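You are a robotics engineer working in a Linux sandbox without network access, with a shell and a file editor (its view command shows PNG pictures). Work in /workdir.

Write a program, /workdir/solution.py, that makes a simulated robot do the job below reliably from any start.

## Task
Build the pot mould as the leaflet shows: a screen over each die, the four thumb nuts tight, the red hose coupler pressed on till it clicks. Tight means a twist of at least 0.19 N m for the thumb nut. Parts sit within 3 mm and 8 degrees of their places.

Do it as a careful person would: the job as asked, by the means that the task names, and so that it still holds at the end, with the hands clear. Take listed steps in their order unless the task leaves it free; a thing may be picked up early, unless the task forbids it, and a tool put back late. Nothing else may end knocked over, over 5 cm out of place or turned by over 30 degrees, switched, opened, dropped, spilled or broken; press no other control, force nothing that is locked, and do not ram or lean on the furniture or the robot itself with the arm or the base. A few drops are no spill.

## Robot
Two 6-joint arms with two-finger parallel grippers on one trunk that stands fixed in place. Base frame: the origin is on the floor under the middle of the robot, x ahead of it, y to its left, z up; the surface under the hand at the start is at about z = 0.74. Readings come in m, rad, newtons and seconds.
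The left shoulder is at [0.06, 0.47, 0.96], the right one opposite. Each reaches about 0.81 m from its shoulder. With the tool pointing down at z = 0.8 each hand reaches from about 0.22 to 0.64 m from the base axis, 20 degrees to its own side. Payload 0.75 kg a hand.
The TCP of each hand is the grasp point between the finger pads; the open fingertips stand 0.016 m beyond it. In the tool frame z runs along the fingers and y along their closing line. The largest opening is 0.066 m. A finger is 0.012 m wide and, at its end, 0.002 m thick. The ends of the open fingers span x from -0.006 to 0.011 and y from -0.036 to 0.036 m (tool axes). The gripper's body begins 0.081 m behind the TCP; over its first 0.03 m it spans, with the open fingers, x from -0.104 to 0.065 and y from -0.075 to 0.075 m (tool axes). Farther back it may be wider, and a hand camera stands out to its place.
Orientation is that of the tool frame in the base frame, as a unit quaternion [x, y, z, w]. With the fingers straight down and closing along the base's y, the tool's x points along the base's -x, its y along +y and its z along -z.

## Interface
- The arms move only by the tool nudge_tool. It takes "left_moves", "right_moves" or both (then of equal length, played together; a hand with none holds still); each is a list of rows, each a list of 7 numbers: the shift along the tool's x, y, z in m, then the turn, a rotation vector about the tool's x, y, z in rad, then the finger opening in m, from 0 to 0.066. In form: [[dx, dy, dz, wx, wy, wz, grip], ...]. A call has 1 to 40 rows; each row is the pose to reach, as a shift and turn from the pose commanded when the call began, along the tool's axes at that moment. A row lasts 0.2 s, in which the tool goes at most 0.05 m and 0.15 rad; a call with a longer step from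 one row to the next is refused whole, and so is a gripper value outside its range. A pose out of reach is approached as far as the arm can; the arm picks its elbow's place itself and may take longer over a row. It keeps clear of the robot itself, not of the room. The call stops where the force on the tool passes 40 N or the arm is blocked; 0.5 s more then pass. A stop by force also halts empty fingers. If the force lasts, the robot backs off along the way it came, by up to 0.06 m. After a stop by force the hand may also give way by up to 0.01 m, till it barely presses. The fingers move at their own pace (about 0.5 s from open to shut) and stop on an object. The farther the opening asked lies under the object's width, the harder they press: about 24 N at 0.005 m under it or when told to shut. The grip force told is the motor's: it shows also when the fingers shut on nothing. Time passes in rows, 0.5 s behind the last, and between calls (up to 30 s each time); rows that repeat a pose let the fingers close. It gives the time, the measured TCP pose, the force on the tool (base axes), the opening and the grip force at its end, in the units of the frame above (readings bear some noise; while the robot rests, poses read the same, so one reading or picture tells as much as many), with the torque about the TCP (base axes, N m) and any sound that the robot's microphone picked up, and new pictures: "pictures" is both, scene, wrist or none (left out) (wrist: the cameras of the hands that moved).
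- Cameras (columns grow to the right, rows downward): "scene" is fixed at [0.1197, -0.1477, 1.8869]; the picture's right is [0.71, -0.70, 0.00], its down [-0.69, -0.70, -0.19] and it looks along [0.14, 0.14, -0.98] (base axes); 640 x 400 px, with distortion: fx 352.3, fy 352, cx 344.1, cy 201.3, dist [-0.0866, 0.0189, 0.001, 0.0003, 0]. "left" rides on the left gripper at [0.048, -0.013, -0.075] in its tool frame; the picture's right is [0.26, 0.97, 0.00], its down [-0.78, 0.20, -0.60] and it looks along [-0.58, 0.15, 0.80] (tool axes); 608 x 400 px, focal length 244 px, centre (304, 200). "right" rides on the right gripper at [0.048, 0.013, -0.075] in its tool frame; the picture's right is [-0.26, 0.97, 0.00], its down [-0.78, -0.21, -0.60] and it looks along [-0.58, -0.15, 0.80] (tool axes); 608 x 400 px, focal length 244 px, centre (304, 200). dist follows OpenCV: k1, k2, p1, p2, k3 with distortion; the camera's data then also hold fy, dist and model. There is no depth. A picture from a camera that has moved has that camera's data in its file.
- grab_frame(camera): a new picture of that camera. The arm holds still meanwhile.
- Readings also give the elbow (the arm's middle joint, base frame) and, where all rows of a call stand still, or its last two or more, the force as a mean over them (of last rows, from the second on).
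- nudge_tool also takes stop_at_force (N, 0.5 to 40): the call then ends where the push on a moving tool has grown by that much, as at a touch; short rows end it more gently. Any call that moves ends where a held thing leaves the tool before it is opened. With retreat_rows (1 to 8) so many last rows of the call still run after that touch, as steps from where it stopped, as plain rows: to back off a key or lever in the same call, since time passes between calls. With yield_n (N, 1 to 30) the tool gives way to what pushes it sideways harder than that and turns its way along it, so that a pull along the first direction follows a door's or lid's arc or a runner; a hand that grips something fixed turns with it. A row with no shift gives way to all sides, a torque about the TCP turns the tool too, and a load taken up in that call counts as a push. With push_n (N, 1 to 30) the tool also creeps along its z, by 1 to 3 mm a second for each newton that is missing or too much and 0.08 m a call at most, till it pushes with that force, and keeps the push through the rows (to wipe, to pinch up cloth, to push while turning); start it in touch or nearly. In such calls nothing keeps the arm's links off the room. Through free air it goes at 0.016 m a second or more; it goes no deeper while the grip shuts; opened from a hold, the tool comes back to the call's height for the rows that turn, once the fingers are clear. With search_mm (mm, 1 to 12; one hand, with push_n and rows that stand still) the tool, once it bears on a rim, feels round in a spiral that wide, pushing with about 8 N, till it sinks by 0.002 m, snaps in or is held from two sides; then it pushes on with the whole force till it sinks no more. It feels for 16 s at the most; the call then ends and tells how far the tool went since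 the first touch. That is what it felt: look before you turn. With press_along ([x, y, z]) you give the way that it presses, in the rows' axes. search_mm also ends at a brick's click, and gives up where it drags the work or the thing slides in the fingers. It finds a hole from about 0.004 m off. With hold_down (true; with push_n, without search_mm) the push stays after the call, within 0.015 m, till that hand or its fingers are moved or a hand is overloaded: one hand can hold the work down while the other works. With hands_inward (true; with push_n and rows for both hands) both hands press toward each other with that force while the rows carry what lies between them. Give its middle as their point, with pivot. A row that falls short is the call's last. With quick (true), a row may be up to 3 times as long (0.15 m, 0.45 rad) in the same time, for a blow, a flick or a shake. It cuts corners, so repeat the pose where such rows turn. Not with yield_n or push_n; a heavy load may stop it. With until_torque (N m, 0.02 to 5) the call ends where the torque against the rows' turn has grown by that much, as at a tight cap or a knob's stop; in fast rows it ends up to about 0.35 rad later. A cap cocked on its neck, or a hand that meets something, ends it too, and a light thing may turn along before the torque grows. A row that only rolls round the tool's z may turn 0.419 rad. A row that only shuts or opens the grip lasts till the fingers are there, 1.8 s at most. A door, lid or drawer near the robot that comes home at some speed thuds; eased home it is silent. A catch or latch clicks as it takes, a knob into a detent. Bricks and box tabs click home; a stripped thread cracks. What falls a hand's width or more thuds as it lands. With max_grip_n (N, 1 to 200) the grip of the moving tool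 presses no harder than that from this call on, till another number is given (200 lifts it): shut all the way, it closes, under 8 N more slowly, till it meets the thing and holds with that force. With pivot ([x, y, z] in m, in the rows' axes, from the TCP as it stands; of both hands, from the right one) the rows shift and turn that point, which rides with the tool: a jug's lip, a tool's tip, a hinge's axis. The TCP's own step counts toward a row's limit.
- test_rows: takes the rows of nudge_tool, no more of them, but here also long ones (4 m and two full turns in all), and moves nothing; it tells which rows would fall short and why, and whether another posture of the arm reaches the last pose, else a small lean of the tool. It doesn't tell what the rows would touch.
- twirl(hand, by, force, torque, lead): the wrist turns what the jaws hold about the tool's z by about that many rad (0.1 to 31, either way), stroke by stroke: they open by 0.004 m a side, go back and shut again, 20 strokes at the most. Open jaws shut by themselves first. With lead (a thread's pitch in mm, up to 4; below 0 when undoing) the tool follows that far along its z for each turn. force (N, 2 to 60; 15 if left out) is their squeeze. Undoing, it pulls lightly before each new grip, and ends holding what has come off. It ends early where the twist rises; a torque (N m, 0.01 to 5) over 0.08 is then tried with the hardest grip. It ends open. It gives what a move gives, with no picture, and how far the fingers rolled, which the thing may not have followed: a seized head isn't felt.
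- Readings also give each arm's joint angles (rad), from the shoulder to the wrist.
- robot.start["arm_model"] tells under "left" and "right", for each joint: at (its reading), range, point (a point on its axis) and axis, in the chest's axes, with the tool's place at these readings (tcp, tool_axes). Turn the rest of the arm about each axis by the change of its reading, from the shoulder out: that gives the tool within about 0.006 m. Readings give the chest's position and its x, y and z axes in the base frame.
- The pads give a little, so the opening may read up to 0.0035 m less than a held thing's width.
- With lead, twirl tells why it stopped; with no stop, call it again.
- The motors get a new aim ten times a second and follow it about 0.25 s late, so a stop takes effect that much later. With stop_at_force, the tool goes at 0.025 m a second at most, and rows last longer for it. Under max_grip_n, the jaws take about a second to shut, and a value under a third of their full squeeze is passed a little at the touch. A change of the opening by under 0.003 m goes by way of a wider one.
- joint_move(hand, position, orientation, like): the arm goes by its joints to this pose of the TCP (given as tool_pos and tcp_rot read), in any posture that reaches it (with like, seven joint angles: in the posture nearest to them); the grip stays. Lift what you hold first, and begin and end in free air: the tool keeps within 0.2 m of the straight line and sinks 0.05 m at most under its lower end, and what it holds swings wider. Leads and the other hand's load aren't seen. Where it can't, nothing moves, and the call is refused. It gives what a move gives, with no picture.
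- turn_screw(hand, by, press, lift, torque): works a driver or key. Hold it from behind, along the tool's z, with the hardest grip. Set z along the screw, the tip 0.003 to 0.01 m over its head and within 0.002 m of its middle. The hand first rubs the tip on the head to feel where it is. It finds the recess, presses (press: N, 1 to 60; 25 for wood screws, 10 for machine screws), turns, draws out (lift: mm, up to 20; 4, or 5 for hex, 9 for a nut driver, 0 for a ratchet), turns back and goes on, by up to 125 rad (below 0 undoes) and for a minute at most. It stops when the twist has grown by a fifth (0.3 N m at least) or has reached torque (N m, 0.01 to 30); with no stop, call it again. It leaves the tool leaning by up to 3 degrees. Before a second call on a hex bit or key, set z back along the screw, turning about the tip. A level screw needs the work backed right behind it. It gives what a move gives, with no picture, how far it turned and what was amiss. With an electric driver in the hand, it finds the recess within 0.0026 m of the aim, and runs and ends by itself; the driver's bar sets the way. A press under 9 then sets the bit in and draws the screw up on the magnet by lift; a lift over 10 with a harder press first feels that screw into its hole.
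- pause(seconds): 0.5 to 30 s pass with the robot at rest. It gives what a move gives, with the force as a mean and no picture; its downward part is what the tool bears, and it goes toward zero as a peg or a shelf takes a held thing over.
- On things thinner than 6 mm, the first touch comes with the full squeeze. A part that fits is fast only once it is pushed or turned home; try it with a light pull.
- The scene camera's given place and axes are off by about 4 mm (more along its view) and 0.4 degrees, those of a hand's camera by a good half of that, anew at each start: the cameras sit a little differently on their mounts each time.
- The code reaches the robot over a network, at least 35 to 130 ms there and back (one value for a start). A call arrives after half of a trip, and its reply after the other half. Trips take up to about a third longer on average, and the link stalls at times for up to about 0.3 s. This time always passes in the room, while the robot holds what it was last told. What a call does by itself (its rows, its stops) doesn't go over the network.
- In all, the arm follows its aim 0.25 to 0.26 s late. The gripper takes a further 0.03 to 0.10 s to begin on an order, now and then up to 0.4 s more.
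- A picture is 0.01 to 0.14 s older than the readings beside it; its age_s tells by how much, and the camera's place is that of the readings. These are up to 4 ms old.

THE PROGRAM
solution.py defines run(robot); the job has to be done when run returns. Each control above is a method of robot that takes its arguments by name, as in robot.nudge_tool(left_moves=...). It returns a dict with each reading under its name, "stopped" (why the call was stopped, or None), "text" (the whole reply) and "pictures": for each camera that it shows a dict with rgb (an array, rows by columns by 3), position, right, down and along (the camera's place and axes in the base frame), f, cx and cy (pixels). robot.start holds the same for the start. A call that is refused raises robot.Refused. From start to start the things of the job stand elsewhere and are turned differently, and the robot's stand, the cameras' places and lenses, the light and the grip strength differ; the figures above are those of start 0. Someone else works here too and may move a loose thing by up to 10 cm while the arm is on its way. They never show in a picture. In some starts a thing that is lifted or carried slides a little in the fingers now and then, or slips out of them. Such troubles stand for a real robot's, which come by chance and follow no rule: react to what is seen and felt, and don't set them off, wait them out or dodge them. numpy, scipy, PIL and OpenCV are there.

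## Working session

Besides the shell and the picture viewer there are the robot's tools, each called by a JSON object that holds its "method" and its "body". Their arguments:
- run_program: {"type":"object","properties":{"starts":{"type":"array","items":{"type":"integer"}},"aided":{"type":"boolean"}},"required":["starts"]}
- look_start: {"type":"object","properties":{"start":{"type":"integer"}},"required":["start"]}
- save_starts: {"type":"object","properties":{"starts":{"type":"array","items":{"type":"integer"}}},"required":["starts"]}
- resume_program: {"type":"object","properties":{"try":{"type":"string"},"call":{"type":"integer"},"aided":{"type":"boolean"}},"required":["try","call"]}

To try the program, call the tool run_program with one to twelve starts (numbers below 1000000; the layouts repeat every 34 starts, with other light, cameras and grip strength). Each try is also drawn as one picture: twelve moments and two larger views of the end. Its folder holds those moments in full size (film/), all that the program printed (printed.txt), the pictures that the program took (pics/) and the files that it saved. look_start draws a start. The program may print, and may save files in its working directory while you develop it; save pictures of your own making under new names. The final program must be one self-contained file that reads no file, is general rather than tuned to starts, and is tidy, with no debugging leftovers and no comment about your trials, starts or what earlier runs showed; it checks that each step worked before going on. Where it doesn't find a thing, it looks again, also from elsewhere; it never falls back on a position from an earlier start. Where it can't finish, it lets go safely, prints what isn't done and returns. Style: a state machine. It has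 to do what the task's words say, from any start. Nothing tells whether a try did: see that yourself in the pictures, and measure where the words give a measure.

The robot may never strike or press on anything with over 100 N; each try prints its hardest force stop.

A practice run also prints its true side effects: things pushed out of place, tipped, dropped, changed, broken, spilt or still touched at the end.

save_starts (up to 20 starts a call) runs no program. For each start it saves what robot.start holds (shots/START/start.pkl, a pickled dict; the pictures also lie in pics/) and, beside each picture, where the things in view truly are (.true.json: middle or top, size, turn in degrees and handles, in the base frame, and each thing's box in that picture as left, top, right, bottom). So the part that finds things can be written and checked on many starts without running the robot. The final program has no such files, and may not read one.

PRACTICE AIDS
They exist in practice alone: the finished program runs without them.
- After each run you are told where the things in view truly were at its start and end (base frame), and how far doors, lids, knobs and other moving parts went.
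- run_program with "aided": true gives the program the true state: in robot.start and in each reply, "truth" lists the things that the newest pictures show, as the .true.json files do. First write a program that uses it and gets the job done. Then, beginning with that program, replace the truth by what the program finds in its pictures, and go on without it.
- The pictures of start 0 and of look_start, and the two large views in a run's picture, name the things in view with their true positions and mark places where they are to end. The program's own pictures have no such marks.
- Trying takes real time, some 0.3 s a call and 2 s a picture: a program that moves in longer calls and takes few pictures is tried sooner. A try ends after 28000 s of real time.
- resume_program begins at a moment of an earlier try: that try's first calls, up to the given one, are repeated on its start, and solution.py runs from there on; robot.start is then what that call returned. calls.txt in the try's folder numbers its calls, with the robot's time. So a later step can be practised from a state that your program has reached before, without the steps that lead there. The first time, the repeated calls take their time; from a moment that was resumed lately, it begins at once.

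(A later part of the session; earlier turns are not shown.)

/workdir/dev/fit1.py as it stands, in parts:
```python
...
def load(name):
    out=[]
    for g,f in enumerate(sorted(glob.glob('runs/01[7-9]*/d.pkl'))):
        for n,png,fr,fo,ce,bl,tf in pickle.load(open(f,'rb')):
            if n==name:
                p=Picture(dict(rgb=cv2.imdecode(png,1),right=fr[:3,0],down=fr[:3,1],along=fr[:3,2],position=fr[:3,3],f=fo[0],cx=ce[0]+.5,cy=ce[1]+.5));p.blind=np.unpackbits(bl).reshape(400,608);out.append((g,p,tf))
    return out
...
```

View /workdir/tmp/b.png

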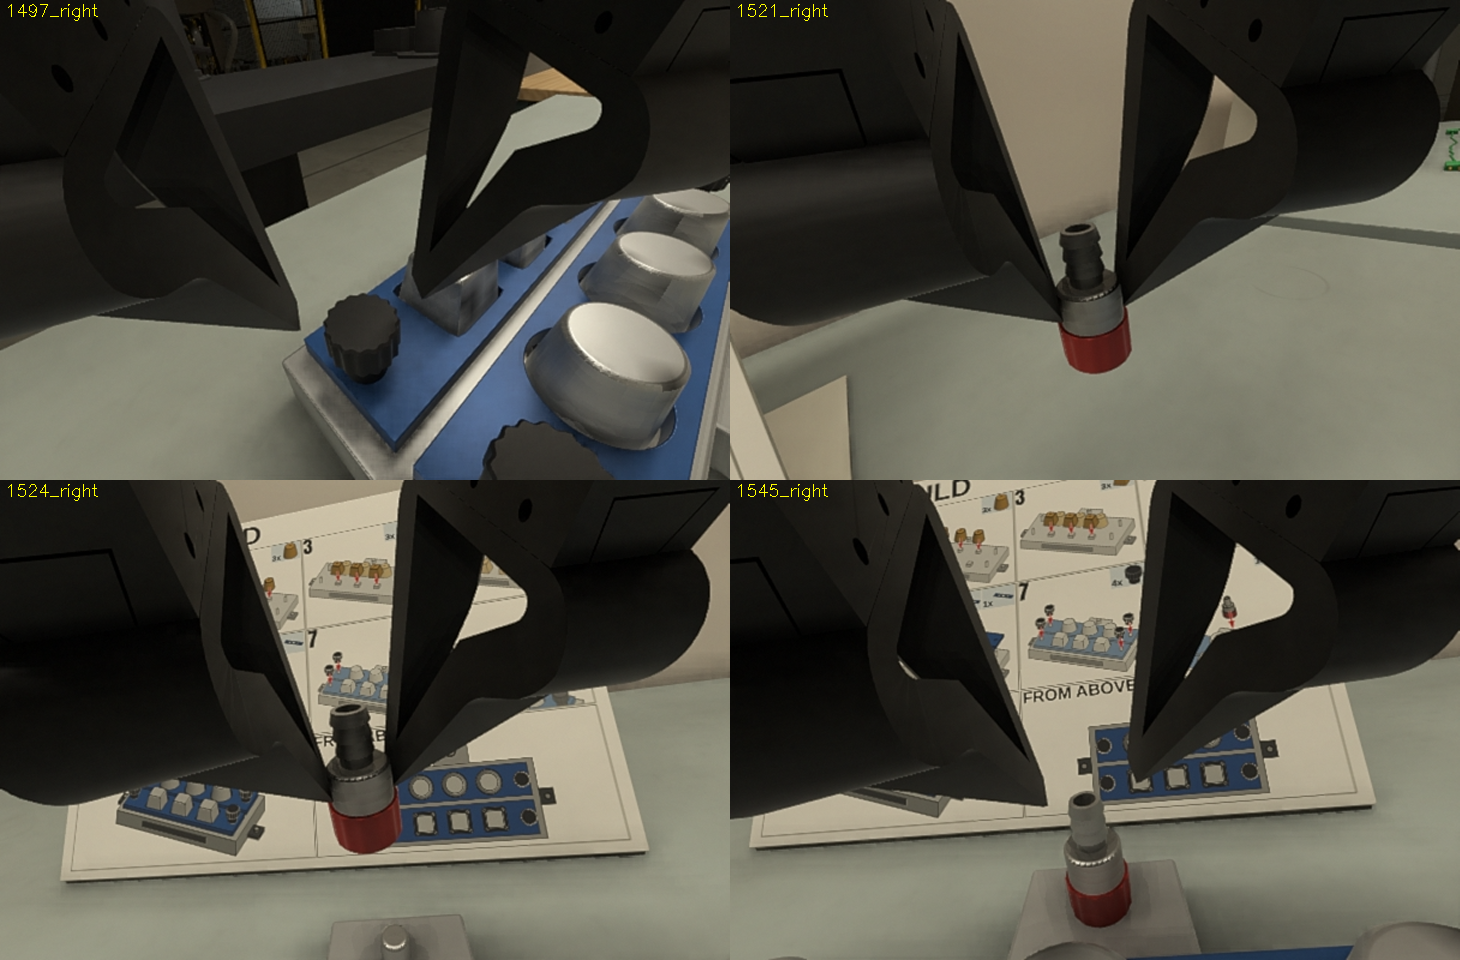

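{"method": "save_starts", "body": {"starts": [1000,1001,1002,1003,1004,1005,1006,1007,1008,1009,1010,1011,1012,1013,1014,1015,1016,1017,1018,1019]}}

```text
shots/1000: start.pkl, pics/000_scene.true.json, pics/000_right.true.json, pics/000_left.true.json
shots/1001: start.pkl, pics/000_scene.true.json, pics/000_right.true.json, pics/000_left.true.json
shots/1002: start.pkl, pics/000_scene.true.json, pics/000_right.true.json, pics/000_left.true.json
shots/1003: start.pkl, pics/000_scene.true.json, pics/000_right.true.json, pics/000_left.true.json
shots/1004: start.pkl, pics/000_scene.true.json, pics/000_right.true.json, pics/000_left.true.json
shots/1005: start.pkl, pics/000_scene.true.json, pics/000_right.true.json, pics/000_left.true.json
shots/1006: start.pkl, pics/000_scene.true.json, pics/000_right.true.json, pics/000_left.true.json
shots/1007: start.pkl, pics/000_scene.true.json, pics/000_right.true.json, pics/000_left.true.json
shots/1008: start.pkl, pics/000_scene.true.json, pics/000_right.true.json, pics/000_left.true.json
shots/1009: start.pkl, pics/000_scene.true.json, pics/000_right.true.json, pics/000_left.true.json
shots/1010: start.pkl, pics/000_scene.true.json, pics/000_right.true.json, pics/000_left.true.json
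shots/1011: start.pkl, pics/000_scene.true.json, pics/000_right.true.json, pics/000_left.true.json
shots/1012: start.pkl, pics/000_scene.true.json, pics/000_right.true.json, pics/000_left.true.json
shots/1013: start.pkl, pics/000_scene.true.json, pics/000_right.true.json, pics/000_left.true.json
shots/1014: start.pkl, pics/000_scene.true.json, pics/000_right.true.json, pics/000_left.true.json
shots/1015: start.pkl, pics/000_scene.true.json, pics/000_right.true.json, pics/000_left.true.json
shots/1016: start.pkl, pics/000_scene.true.json, pics/000_right.true.json, pics/000_left.true.json
shots/1017: start.pkl, pics/000_scene.true.json, pics/000_right.true.json, pics/000_left.true.json
shots/1018: start.pkl, pics/000_scene.true.json, pics/000_right.true.json, pics/000_left.true.json
shots/1019: start.pkl, pics/000_scene.true.json, pics/000_right.true.json, pics/000_left.true.json
```

```bash
cd /workdir && cp solution.py dev/good_030.py && rm -rf src_030 && cp -r src src_030; cat src/30_picture.py | sed -n 1,262p
```

```text
# ---------------------------------------------------------------------------------------------
# Pictures and edge matching
# ---------------------------------------------------------------------------------------------

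class Picture:
    """A picture with its camera's `frame`.

    `blind` marks the pixels of the robot, `known` those of known things, `slabs` the broad faces of
    known things on which a part may lie.
    """

    def __init__(self, data):
        self.rgb = data["rgb"]
        axes = np.array([data["right"], data["down"], data["along"]]).T
        self.frame = pose(data["position"], Rotation.from_matrix(axes).as_matrix())
        self.focal = np.array([data["f"], data.get("fy", data["f"])])
        self.centre = np.array([data["cx"], data["cy"]]) - 0.5
        self.distortion = data.get("dist")
        self.size = np.array(self.rgb.shape[1::-1])
        self.blind = np.zeros(self.rgb.shape[:2], np.uint8)
        self.blind[:3] = self.blind[-3:] = self.blind[:, :3] = self.blind[:, -3:] = 1
        self.known, self.slabs = np.zeros_like(self.blind), np.zeros_like(self.blind)
        logs = cv2.GaussianBlur(np.log(self.rgb.astype(np.float32) + 25), (0, 0), 0.8)
        self.tones = logs @ np.float32([[1 / 3, 1 / 3, 1 / 3], [0.7, 0, -0.7], [0.5, -1, 0.5]]).T
        self.slopes = [cv2.Sobel(self.tones, cv2.CV_32F, dx, 1 - dx, scale=1 / 8) for dx in (1, 0)]

    def project(self, points):
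        """Pixels of points that are given in the camera's frame."""
        flat = points[..., :2] / np.maximum(points[..., 2:], 5 * MM)
        if self.distortion is not None:
            k1, k2, p1, p2, k3 = self.distortion
            x, y = flat[..., 0], flat[..., 1]
            r = np.minimum(x * x + y * y, 2)
            gain = 1 + r * (k1 + r * (k2 + r * k3))
            flat = np.stack([x * gain + 2 * p1 * x * y + p2 * (r + 2 * x * x),
                             y * gain + 2 * p2 * x * y + p1 * (r + 2 * y * y)], -1)
        return flat * self.focal + self.centre

    def pixels(self, points):
        """Pixels of points that are given in the base frame."""
        return self.project(apply(inverse(self.frame), points))

    def cover(self, mask, points, rim=0):
        """Paint the convex hull of points in the camera's frame into the mask."""
        hull = cv2.convexHull(self.project(points).clip(-4000, 4000).round().astype(np.int32))
        cv2.fillConvexPoly(mask, hull, 1)
        if rim:
            cv2.polylines(mask, [hull], True, 1, 2 * rim)

    @staticmethod
    def sample(image, pixels):
        if not pixels.size:
            return np.zeros(pixels.shape[:-1] + image.shape[2:], image.dtype)
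        grid = np.float32(pixels if pixels.ndim == 3 else pixels[None])
        values = cv2.remap(image, grid, None, cv2.INTER_LINEAR, borderMode=cv2.BORDER_REPLICATE)
        return values if pixels.ndim == 3 else values[0]

    def shows(self, pixels):
        return self.sample(self.blind, pixels) == 0

    def contrast(self, pixels, normals):
        """Edge strength across each normal (N, 2) at its row of pixels (N, K, 2)."""
        gx, gy = (self.sample(slope, pixels) for slope in self.slopes)
        nx, ny = np.float32(normals).T[:, :, None, None]
        across, along = gx * nx + gy * ny, gx * ny - gy * nx
        return np.maximum(np.sqrt(np.einsum("ijk,ijk->ij", across, across))
                          - np.sqrt(np.einsum("ijk,ijk->ij", along, along)), 0)

    @cached_property
    def colours(self):
        """Masks of the kit's colours, judged against the table's own colour."""
        grid = np.mgrid[0.3:0.66:0.01, -0.5:0.5:0.01].reshape(2, -1).T
        spots = self.pixels(np.c_[grid, np.full(len(grid), TABLE)])
        spots = spots[self.sample(self.blind | self.known | self.slabs, spots) == 0]
        table = np.median(self.sample(self.tones, spots) if len(spots) > 50 else self.tones[self.blind == 0], 0)
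        light, warm, pink = np.moveaxis(self.tones - table, 2, 0)
        red = (warm > 0.06) & (pink > 0.025 + 0.35 * warm)
        brass = (warm > 0.28) & (pink < 0.1 * warm)
        blue = warm < -0.25
        plain = ~(red | brass | blue)
        busy = np.hypot(self.slopes[0][..., 0], self.slopes[1][..., 0]) > 0.025
        masks = {"red": red, "brass": brass, "blue": blue, "black": plain & (light < -0.36), "busy": busy,
                 "steel": plain & (busy | (light > 0.25) | (light < -0.25) | (pink > 0.013)),
                 "table": (abs(light) < 0.36) & (abs(warm) < 0.035) & (abs(pink) < 0.016)}
        return {name: np.float32(mask & (self.blind == 0)) for name, mask in masks.items()}

    def mask(self, colour):
        """Where a colour shows outside the known things. Slabs count as table; on them steel shows by its edges."""
        mask = self.colours[colour]
        if colour == "steel":
            edges = cv2.morphologyEx(self.colours["busy"] * (self.known == 0), cv2.MORPH_CLOSE, np.ones((19, 19)))
            mask = np.where(self.slabs, edges, mask)
        return np.maximum(mask, self.slabs * (colour == "table")) * (self.known == 0)


class Contour:
    """The edge points of a shape that a picture can show, for a pose in the camera's frame."""

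    def __init__(self, picture, shape, relative, screens=(), most=500):
        self.picture = picture
        samples, outline = shape.edges(inverse(relative)[:3, 3])
        points = apply(relative, samples[:, :3])
        pixels = picture.project(points)
        tangents = (picture.project(points + 1e-5 * samples[:, 3:6] @ relative[:3, :3].T) - pixels) / 1e-5
        scale = np.linalg.norm(tangents, axis=1) + 1e-9
        weights = np.minimum(scale * samples[:, 12] / 3, 1) * np.where(outline, 1, 0.4)
        keep = np.flatnonzero((points[:, 2] > 0.02) & picture.shows(pixels))
        for other, other_relative in screens:
            if len(keep):
                back = inverse(other_relative)
                keep = keep[~other.hides(back[:3, 3], apply(back, points[keep]))]
        self.share = weights[keep].sum() / (weights.sum() + 1e-9)
        stride = len(keep) / most
        if stride > 1:
            keep, weights = keep[(np.arange(most) * stride).astype(int)], weights * stride
        self.points, self.weights = samples[keep, :3], weights[keep]
        self.normals = np.c_[tangents[keep, 1], -tangents[keep, 0]] / scale[keep, None]
        self.amount = self.weights.sum()

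    @classmethod
    def of_lines(cls, picture, lines, relative):
        """A contour made of straight lines (N, 2, 3) that are all in view."""
        contour, count = cls.__new__(cls), 24
        along = np.linspace(0.1, 0.9, count)[:, None]
        tangents = np.diff(picture.project(apply(relative, lines)), axis=1)[:, 0]
        normals = tangents[:, ::-1] * (1, -1) / np.linalg.norm(tangents, axis=1)[:, None]
        contour.picture, contour.normals = picture, np.repeat(normals, count, 0)
        contour.points = np.vstack([a + along * (b - a) for a, b in lines])
        contour.weights, contour.amount = np.ones(len(contour.points)), len(contour.points)
        return contour

    def scores(self, pixels):
        """How well the contour lies on edges for each of K placements (N, K, 2)."""
        contrast = self.picture.contrast(pixels, self.normals)
        return self.weights @ (self.picture.shows(pixels) * contrast / (contrast + 0.03)) / self.amount

    def measure(self, relative, reach):
        """Each point's distance to the likeliest edge, its weight, and its rate with the pose."""
        points = apply(relative, self.points)
        steps = np.arange(-reach - 1, reach + 1.01, 0.5)
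        pixels = self.picture.project(points)[:, None] + self.normals[:, None] * steps[:, None]
        profile = self.picture.contrast(pixels, self.normals)
        inner = profile[:, 2:-2]
        peaks = (inner >= profile[:, 1:-3]) & (inner > profile[:, 3:-1]) & self.picture.shows(pixels[:, 2:-2])
        merit = peaks * inner / (inner + 0.03) * np.exp(-(steps[2:-2] / reach) ** 2)
        best, rows = merit.argmax(1) + 2, np.arange(len(points))
        before, peak, after = (profile[rows, best + k] for k in (-2, 0, 2))
        gaps = steps[best] + np.clip((before - after) / np.minimum(before - 2 * peak + after, -1e-6) / 2, -0.5, 0.5)
        weights = self.weights * (merit.max(1) > 0) * peak ** 2 / (peak ** 2 + 0.012 ** 2)
        pull = np.c_[self.normals, -(self.normals * points[:, :2]).sum(1) / points[:, 2]]
        pull = pull * self.picture.focal[0] / points[:, 2:] @ relative[:3, :3]
        return gaps, weights, np.c_[pull, np.cross(self.points, pull)]

    def equations(self, relative, reach):
        """Robust normal equations for a nudge of the pose."""
        gaps, weights, rates = self.measure(relative, reach)
        weights = weights / (1 + (gaps / (0.6 * reach)) ** 2) ** 2 / (0.5 * reach) ** 2
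        return rates.T @ (rates * weights[:, None]), rates.T @ (weights * gaps)

    def quality(self, relative, all_round=False):
        """The share of the contour that lies on an edge; `all_round`, edges of every direction must do so."""
        gaps, weights, _ = self.measure(relative, 2)
        slack = 0.5 + 0.25 * MM * self.picture.focal[0] / norm(relative[:3, 3])
        matches = weights * np.exp(-0.5 * (gaps / slack) ** 2)
        quality = float(matches.sum() / self.amount)
        if all_round:
            facing = (self.normals @ disc(1, sides=16)[:8].T) ** 4
            return min(quality, 0.2 + ((matches @ facing + quality) / (self.weights @ facing + 1)).min())
        return quality


def fit_alone(picture, shape, frame, covariance, screens=(), reaches=(4, 3, 3, 2, 2, 1.5)):
    """Fit one shape with the camera held fixed. Gives its pose, the quality and the share in view."""
    start = relative = inverse(picture.frame) @ frame
    prior = np.linalg.inv(covariance + 1e-12 * np.eye(6))
    for count, reach in enumerate(reaches):
        if count % 3 == 0:
            contour = Contour(picture, shape, relative, screens, most=250)
            if contour.amount < 3:
                return frame, 0.0, 0.0
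        matrix, vector = contour.equations(relative, reach)
        relative = nudged(relative, np.linalg.solve(matrix + prior, vector - prior @ between(start, relative)))
    return picture.frame @ relative, contour.quality(relative, all_round=True), contour.share


def sweep(picture, shape, frames, offsets, screens=(), keep=1):
    """Try each pose at each offset (base frame) and give the best few poses."""
    found = []
    for frame in frames:
        contour = Contour(picture, shape, inverse(picture.frame) @ frame, screens, most=110)
        if contour.amount > 3 and contour.share > 0.15:
            points = apply(frame, np.vstack([contour.points, contour.points.mean(0)]))
            pixels = picture.pixels(points)[:, None]
            rates = (picture.pixels(points[:, None] + np.eye(3) * 1e-5) - pixels) / 1e-5
            common = np.float32(picture.pixels(points[-1] + offsets) - pixels[-1])
            own = np.float32(offsets) @ np.float32(rates[:-1] - rates[-1])
            scores = contour.scores(np.float32(pixels[:-1]) + common + own)
            found.append((scores.max(), shifted(frame, *offsets[scores.argmax()])))
    return [frame for _, frame in sorted(found, key=lambda entry: -entry[0])[:keep]]


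def level_grid(reach, step):
    line = np.linspace(-reach, reach, 2 * int(np.ceil(reach / step)) + 1)
    return np.stack(np.meshgrid(line, line, [0.0]), -1).reshape(-1, 3)


def freedom(kind, frame, pivot, spread):
    """The covariance of a nudge of a part that may shift, and turn about a pivot, in its parent's axes."""
    root = adjoint(inverse(frame) @ pose(pivot)) * spread
    root[5] *= kind.folds > 0
    return root @ root.T


def resting_freedom(kind, frame, shift, turn=10 * DEG):
    """For a part at rest. One that is not upright may lie a little unevenly, one that is propped very much so."""
    uneven = np.array([1.5 * MM, 3 * DEG, 3 * DEG]) * (4 if kind.propped(frame) else lean_of(frame) > 2 * DEG)
    return freedom(kind, frame, kind.middle(frame), np.r_[shift, shift, uneven, turn])


def held_freedom(kind, frame):
    """For a part between the fingers; `frame` is in the tool's."""
    return freedom(kind, frame, PINCH, np.r_[1.5 * MM, 0.4 * MM, 1.5 * MM, 1 * DEG, 2.5 * DEG, 1 * DEG])


# ---------------------------------------------------------------------------------------------
# Finding things
# ---------------------------------------------------------------------------------------------

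WORK_AREA = np.mgrid[0.16:0.86:0.003, -0.82:0.82:0.003].transpose(1, 2, 0)
BLOBS = {"bar": (5, 35, 0.12), "die": (17, 9, 0.35), "nut": (18, 7, 0.33), "coupler": (7, 6, 0.03),
         "screen": (18, 11, 0.33)}     # height of the colour and blur in mm, least share of it


@dataclass
class Sighting:
    kind: Kind
    frame: np.ndarray
    merit: float


def likeliest(sightings):
    return max(sightings, key=lambda sighting: sighting.merit, default=Sighting(None, None, 0.0))


def find_plate(picture):
    starts = [pose((x, y, TABLE), rot_z(yaw * DEG))
              for x in (0.42, 0.58) for y in (-0.24, -0.08, 0.08, 0.24) for yaw in (-8, -4, 0, 4, 8)]
    fits = [fit_alone(picture, PLATE, frame, resting_freedom(BASE, frame, 10 * MM))
            for frame in sweep(picture, PLATE, starts, level_grid(0.08, 3 * MM), keep=6)]
    frame, quality, _ = max(fits, key=lambda fit: fit[1], default=(None, 0, 0))
    return Sighting(BASE, frame, quality)


def find_leaflet(picture, plate):
    """The pose of the leaflet's foot in the frame of the plate, behind which it stands."""
    starts = [plate @ pose((0.21, y, 0), rot_z(yaw * DEG)) for y in (-0.16, 0, 0.16) for yaw in range(-21, 22, 3)]
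    fits = [fit_alone(picture, LEAFLET, frame, resting_freedom(BASE, frame, 10 * MM))
            for frame in sweep(picture, LEAFLET, starts, level_grid(0.08, 4 * MM), keep=4)]
    frame, quality, _ = max(fits, key=lambda fit: fit[1], default=(None, 0, 0))
    return inverse(plate) @ frame if quality > 0.3 else None
```

{"method": "save_starts", "body": {"starts": [1020,1021,1022,1023,1024,1025,1026,1027,1028,1029,1030,1031,1032,1033,1034,1035,1036,1037,1038,1039]}}

```text
shots/1020: start.pkl, pics/000_scene.true.json, pics/000_right.true.json, pics/000_left.true.json
shots/1021: start.pkl, pics/000_scene.true.json, pics/000_right.true.json, pics/000_left.true.json
shots/1022: start.pkl, pics/000_scene.true.json, pics/000_right.true.json, pics/000_left.true.json
shots/1023: start.pkl, pics/000_scene.true.json, pics/000_right.true.json, pics/000_left.true.json
shots/1024: start.pkl, pics/000_scene.true.json, pics/000_right.true.json, pics/000_left.true.json
shots/1025: start.pkl, pics/000_scene.true.json, pics/000_right.true.json, pics/000_left.true.json
shots/1026: start.pkl, pics/000_scene.true.json, pics/000_right.true.json, pics/000_left.true.json
shots/1027: start.pkl, pics/000_scene.true.json, pics/000_right.true.json, pics/000_left.true.json
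shots/1028: start.pkl, pics/000_scene.true.json, pics/000_right.true.json, pics/000_left.true.json
shots/1029: start.pkl, pics/000_scene.true.json, pics/000_right.true.json, pics/000_left.true.json
shots/1030: start.pkl, pics/000_scene.true.json, pics/000_right.true.json, pics/000_left.true.json
shots/1031: start.pkl, pics/000_scene.true.json, pics/000_right.true.json, pics/000_left.true.json
shots/1032: start.pkl, pics/000_scene.true.json, pics/000_right.true.json, pics/000_left.true.json
shots/1033: start.pkl, pics/000_scene.true.json, pics/000_right.true.json, pics/000_left.true.json
shots/1034: start.pkl, pics/000_scene.true.json, pics/000_right.true.json, pics/000_left.true.json
shots/1035: start.pkl, pics/000_scene.true.json, pics/000_right.true.json, pics/000_left.true.json
shots/1036: start.pkl, pics/000_scene.true.json, pics/000_right.true.json, pics/000_left.true.json
shots/1037: start.pkl, pics/000_scene.true.json, pics/000_right.true.json, pics/000_left.true.json
shots/1038: start.pkl, pics/000_scene.true.json, pics/000_right.true.json, pics/000_left.true.json
shots/1039: start.pkl, pics/000_scene.true.json, pics/000_right.true.json, pics/000_left.true.json
```

{"method": "save_starts", "body": {"starts": [1040,1041,1042,1043,1044,1045,1046,1047,1048,1049,1050,1051,1052,1053,1054,1055,1056,1057,1058,1059]}}

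```text
shots/1040: start.pkl, pics/000_scene.true.json, pics/000_right.true.json, pics/000_left.true.json
shots/1041: start.pkl, pics/000_scene.true.json, pics/000_right.true.json, pics/000_left.true.json
shots/1042: start.pkl, pics/000_scene.true.json, pics/000_right.true.json, pics/000_left.true.json
shots/1043: start.pkl, pics/000_scene.true.json, pics/000_right.true.json, pics/000_left.true.json
shots/1044: start.pkl, pics/000_scene.true.json, pics/000_right.true.json, pics/000_left.true.json
shots/1045: start.pkl, pics/000_scene.true.json, pics/000_right.true.json, pics/000_left.true.json
shots/1046: start.pkl, pics/000_scene.true.json, pics/000_right.true.json, pics/000_left.true.json
shots/1047: start.pkl, pics/000_scene.true.json, pics/000_right.true.json, pics/000_left.true.json
shots/1048: start.pkl, pics/000_scene.true.json, pics/000_right.true.json, pics/000_left.true.json
shots/1049: start.pkl, pics/000_scene.true.json, pics/000_right.true.json, pics/000_left.true.json
shots/1050: start.pkl, pics/000_scene.true.json, pics/000_right.true.json, pics/000_left.true.json
shots/1051: start.pkl, pics/000_scene.true.json, pics/000_right.true.json, pics/000_left.true.json
shots/1052: start.pkl, pics/000_scene.true.json, pics/000_right.true.json, pics/000_left.true.json
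shots/1053: start.pkl, pics/000_scene.true.json, pics/000_right.true.json, pics/000_left.true.json
shots/1054: start.pkl, pics/000_scene.true.json, pics/000_right.true.json, pics/000_left.true.json
shots/1055: start.pkl, pics/000_scene.true.json, pics/000_right.true.json, pics/000_left.true.json
shots/1056: start.pkl, pics/000_scene.true.json, pics/000_right.true.json, pics/000_left.true.json
shots/1057: start.pkl, pics/000_scene.true.json, pics/000_right.true.json, pics/000_left.true.json
shots/1058: start.pkl, pics/000_scene.true.json, pics/000_right.true.json, pics/000_left.true.json
shots/1059: start.pkl, pics/000_scene.true.json, pics/000_right.true.json, pics/000_left.true.json
```

{"method": "save_starts", "body": {"starts": [1060,1061,1062,1063,1064,1065,1066,1067,1068,1069,1070,1071,1072,1073,1074,1075,1076,1077,1078,1079]}}

```text
shots/1060: start.pkl, pics/000_scene.true.json, pics/000_right.true.json, pics/000_left.true.json
shots/1061: start.pkl, pics/000_scene.true.json, pics/000_right.true.json, pics/000_left.true.json
shots/1062: start.pkl, pics/000_scene.true.json, pics/000_right.true.json, pics/000_left.true.json
shots/1063: start.pkl, pics/000_scene.true.json, pics/000_right.true.json, pics/000_left.true.json
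shots/1064: start.pkl, pics/000_scene.true.json, pics/000_right.true.json, pics/000_left.true.json
shots/1065: start.pkl, pics/000_scene.true.json, pics/000_right.true.json, pics/000_left.true.json
shots/1066: start.pkl, pics/000_scene.true.json, pics/000_right.true.json, pics/000_left.true.json
shots/1067: start.pkl, pics/000_scene.true.json, pics/000_right.true.json, pics/000_left.true.json
shots/1068: start.pkl, pics/000_scene.true.json, pics/000_right.true.json, pics/000_left.true.json
shots/1069: start.pkl, pics/000_scene.true.json, pics/000_right.true.json, pics/000_left.true.json
shots/1070: start.pkl, pics/000_scene.true.json, pics/000_right.true.json, pics/000_left.true.json
shots/1071: start.pkl, pics/000_scene.true.json, pics/000_right.true.json, pics/000_left.true.json
shots/1072: start.pkl, pics/000_scene.true.json, pics/000_right.true.json, pics/000_left.true.json
shots/1073: start.pkl, pics/000_scene.true.json, pics/000_right.true.json, pics/000_left.true.json
shots/1074: start.pkl, pics/000_scene.true.json, pics/000_right.true.json, pics/000_left.true.json
shots/1075: start.pkl, pics/000_scene.true.json, pics/000_right.true.json, pics/000_left.true.json
shots/1076: start.pkl, pics/000_scene.true.json, pics/000_right.true.json, pics/000_left.true.json
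shots/1077: start.pkl, pics/000_scene.true.json, pics/000_right.true.json, pics/000_left.true.json
shots/1078: start.pkl, pics/000_scene.true.json, pics/000_right.true.json, pics/000_left.true.json
shots/1079: start.pkl, pics/000_scene.true.json, pics/000_right.true.json, pics/000_left.true.json
```

{"method": "save_starts", "body": {"starts": [1080,1081,1082,1083,1084,1085,1086,1087,1088,1089,1090,1091,1092,1093,1094,1095,1096,1097,1098,1099]}}

```text
shots/1080: start.pkl, pics/000_scene.true.json, pics/000_right.true.json, pics/000_left.true.json
shots/1081: start.pkl, pics/000_scene.true.json, pics/000_right.true.json, pics/000_left.true.json
shots/1082: start.pkl, pics/000_scene.true.json, pics/000_right.true.json, pics/000_left.true.json
shots/1083: start.pkl, pics/000_scene.true.json, pics/000_right.true.json, pics/000_left.true.json
shots/1084: start.pkl, pics/000_scene.true.json, pics/000_right.true.json, pics/000_left.true.json
shots/1085: start.pkl, pics/000_scene.true.json, pics/000_right.true.json, pics/000_left.true.json
shots/1086: start.pkl, pics/000_scene.true.json, pics/000_right.true.json, pics/000_left.true.json
shots/1087: start.pkl, pics/000_scene.true.json, pics/000_right.true.json, pics/000_left.true.json
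shots/1088: start.pkl, pics/000_scene.true.json, pics/000_right.true.json, pics/000_left.true.json
shots/1089: start.pkl, pics/000_scene.true.json, pics/000_right.true.json, pics/000_left.true.json
shots/1090: start.pkl, pics/000_scene.true.json, pics/000_right.true.json, pics/000_left.true.json
shots/1091: start.pkl, pics/000_scene.true.json, pics/000_right.true.json, pics/000_left.true.json
shots/1092: start.pkl, pics/000_scene.true.json, pics/000_right.true.json, pics/000_left.true.json
shots/1093: start.pkl, pics/000_scene.true.json, pics/000_right.true.json, pics/000_left.true.json
shots/1094: start.pkl, pics/000_scene.true.json, pics/000_right.true.json, pics/000_left.true.json
shots/1095: start.pkl, pics/000_scene.true.json, pics/000_right.true.json, pics/000_left.true.json
shots/1096: start.pkl, pics/000_scene.true.json, pics/000_right.true.json, pics/000_left.true.json
shots/1097: start.pkl, pics/000_scene.true.json, pics/000_right.true.json, pics/000_left.true.json
shots/1098: start.pkl, pics/000_scene.true.json, pics/000_right.true.json, pics/000_left.true.json
shots/1099: start.pkl, pics/000_scene.true.json, pics/000_right.true.json, pics/000_left.true.json
```

```bash
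cd /workdir && cmp solution.py dev/good_030.py && echo same && wc -l solution.py && diff -rq src src_030; ls
```

```text
same
2383 solution.py
dev
pics
runs
shots
solution.py
src
src_030
src_old2
src_old3
src_old4
src_old5
src_old6
start0
tmp
```

```bash
cd /workdir && python3 - <<'E'
import json,glob
r=[]
for n in range(1000,1100):
    try:
        j=json.load(open(f'shots/{n}/pics/000_scene.json'))
    except Exception as e:
        continue
    r.append((n,j['position']))
r.sort(key=lambda t:-abs(t[1][1]))
for n,p in r[:14]: print(n,n%34,[round(x,2) for x in p])
print(len(r))
E
```

```text
1080 26 [0.23, -1.05, 1.44]
1058 4 [-0.11, -0.93, 1.9]
1093 5 [0.02, 0.85, 2.03]
1059 5 [0.08, 0.84, 1.55]
1018 32 [0.1, 0.84, 1.89]
1001 15 [0.26, -0.82, 1.63]
1067 13 [0.18, 0.81, 1.54]
1064 10 [0.34, 0.81, 1.52]
1098 10 [0.14, 0.8, 1.43]
1070 16 [0.37, -0.8, 2.04]
1046 26 [-0.01, -0.71, 1.71]
1044 24 [0.14, 0.7, 1.99]
1052 32 [-0.0, -0.65, 2.01]
1039 19 [-0.35, -0.62, 1.91]
100
```

```bash
cd /workdir && cat dev/show.py | head -30; python3 dev/show.py tmp/a.png 3 1 0 $(for n in 1080 1058 1093 1059 1018 1001 1067 1064 1098; do echo shots/$n/pics/000_scene.png; done); wc -l src/*
```

```text
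import sys,cv2,numpy as np
# usage: show.py out cols scale rot files...
out,cols,sc,rot=sys.argv[1],int(sys.argv[2]),float(sys.argv[3]),int(sys.argv[4])
ims=[]
for f in sys.argv[5:]:
    im=cv2.imread(f)
    if rot: im=im[::-1,::-1]
    im=cv2.resize(im,None,fx=sc,fy=sc,interpolation=cv2.INTER_CUBIC if sc>1 else cv2.INTER_AREA)
    cv2.putText(im,f.split('/')[-1][:-4],(5,16),0,0.55,(0,255,255),1)
    ims.append(im)
h=max(i.shape[0] for i in ims);w=max(i.shape[1] for i in ims)
ims=[np.pad(i,((0,h-i.shape[0]),(0,w-i.shape[1]),(0,0))) for i in ims]
while len(ims)%cols: ims.append(ims[0]*0)
cv2.imwrite(out,np.vstack([np.hstack(ims[i:i+cols]) for i in range(0,len(ims),cols)]))
    18 src/00_head.py
   185 src/10_geom.py
   148 src/20_parts.py
   324 src/30_picture.py
   243 src/40_arm.py
   482 src/50_world.py
   394 src/60_plan.py
   617 src/90_job.py
  2411 total
```

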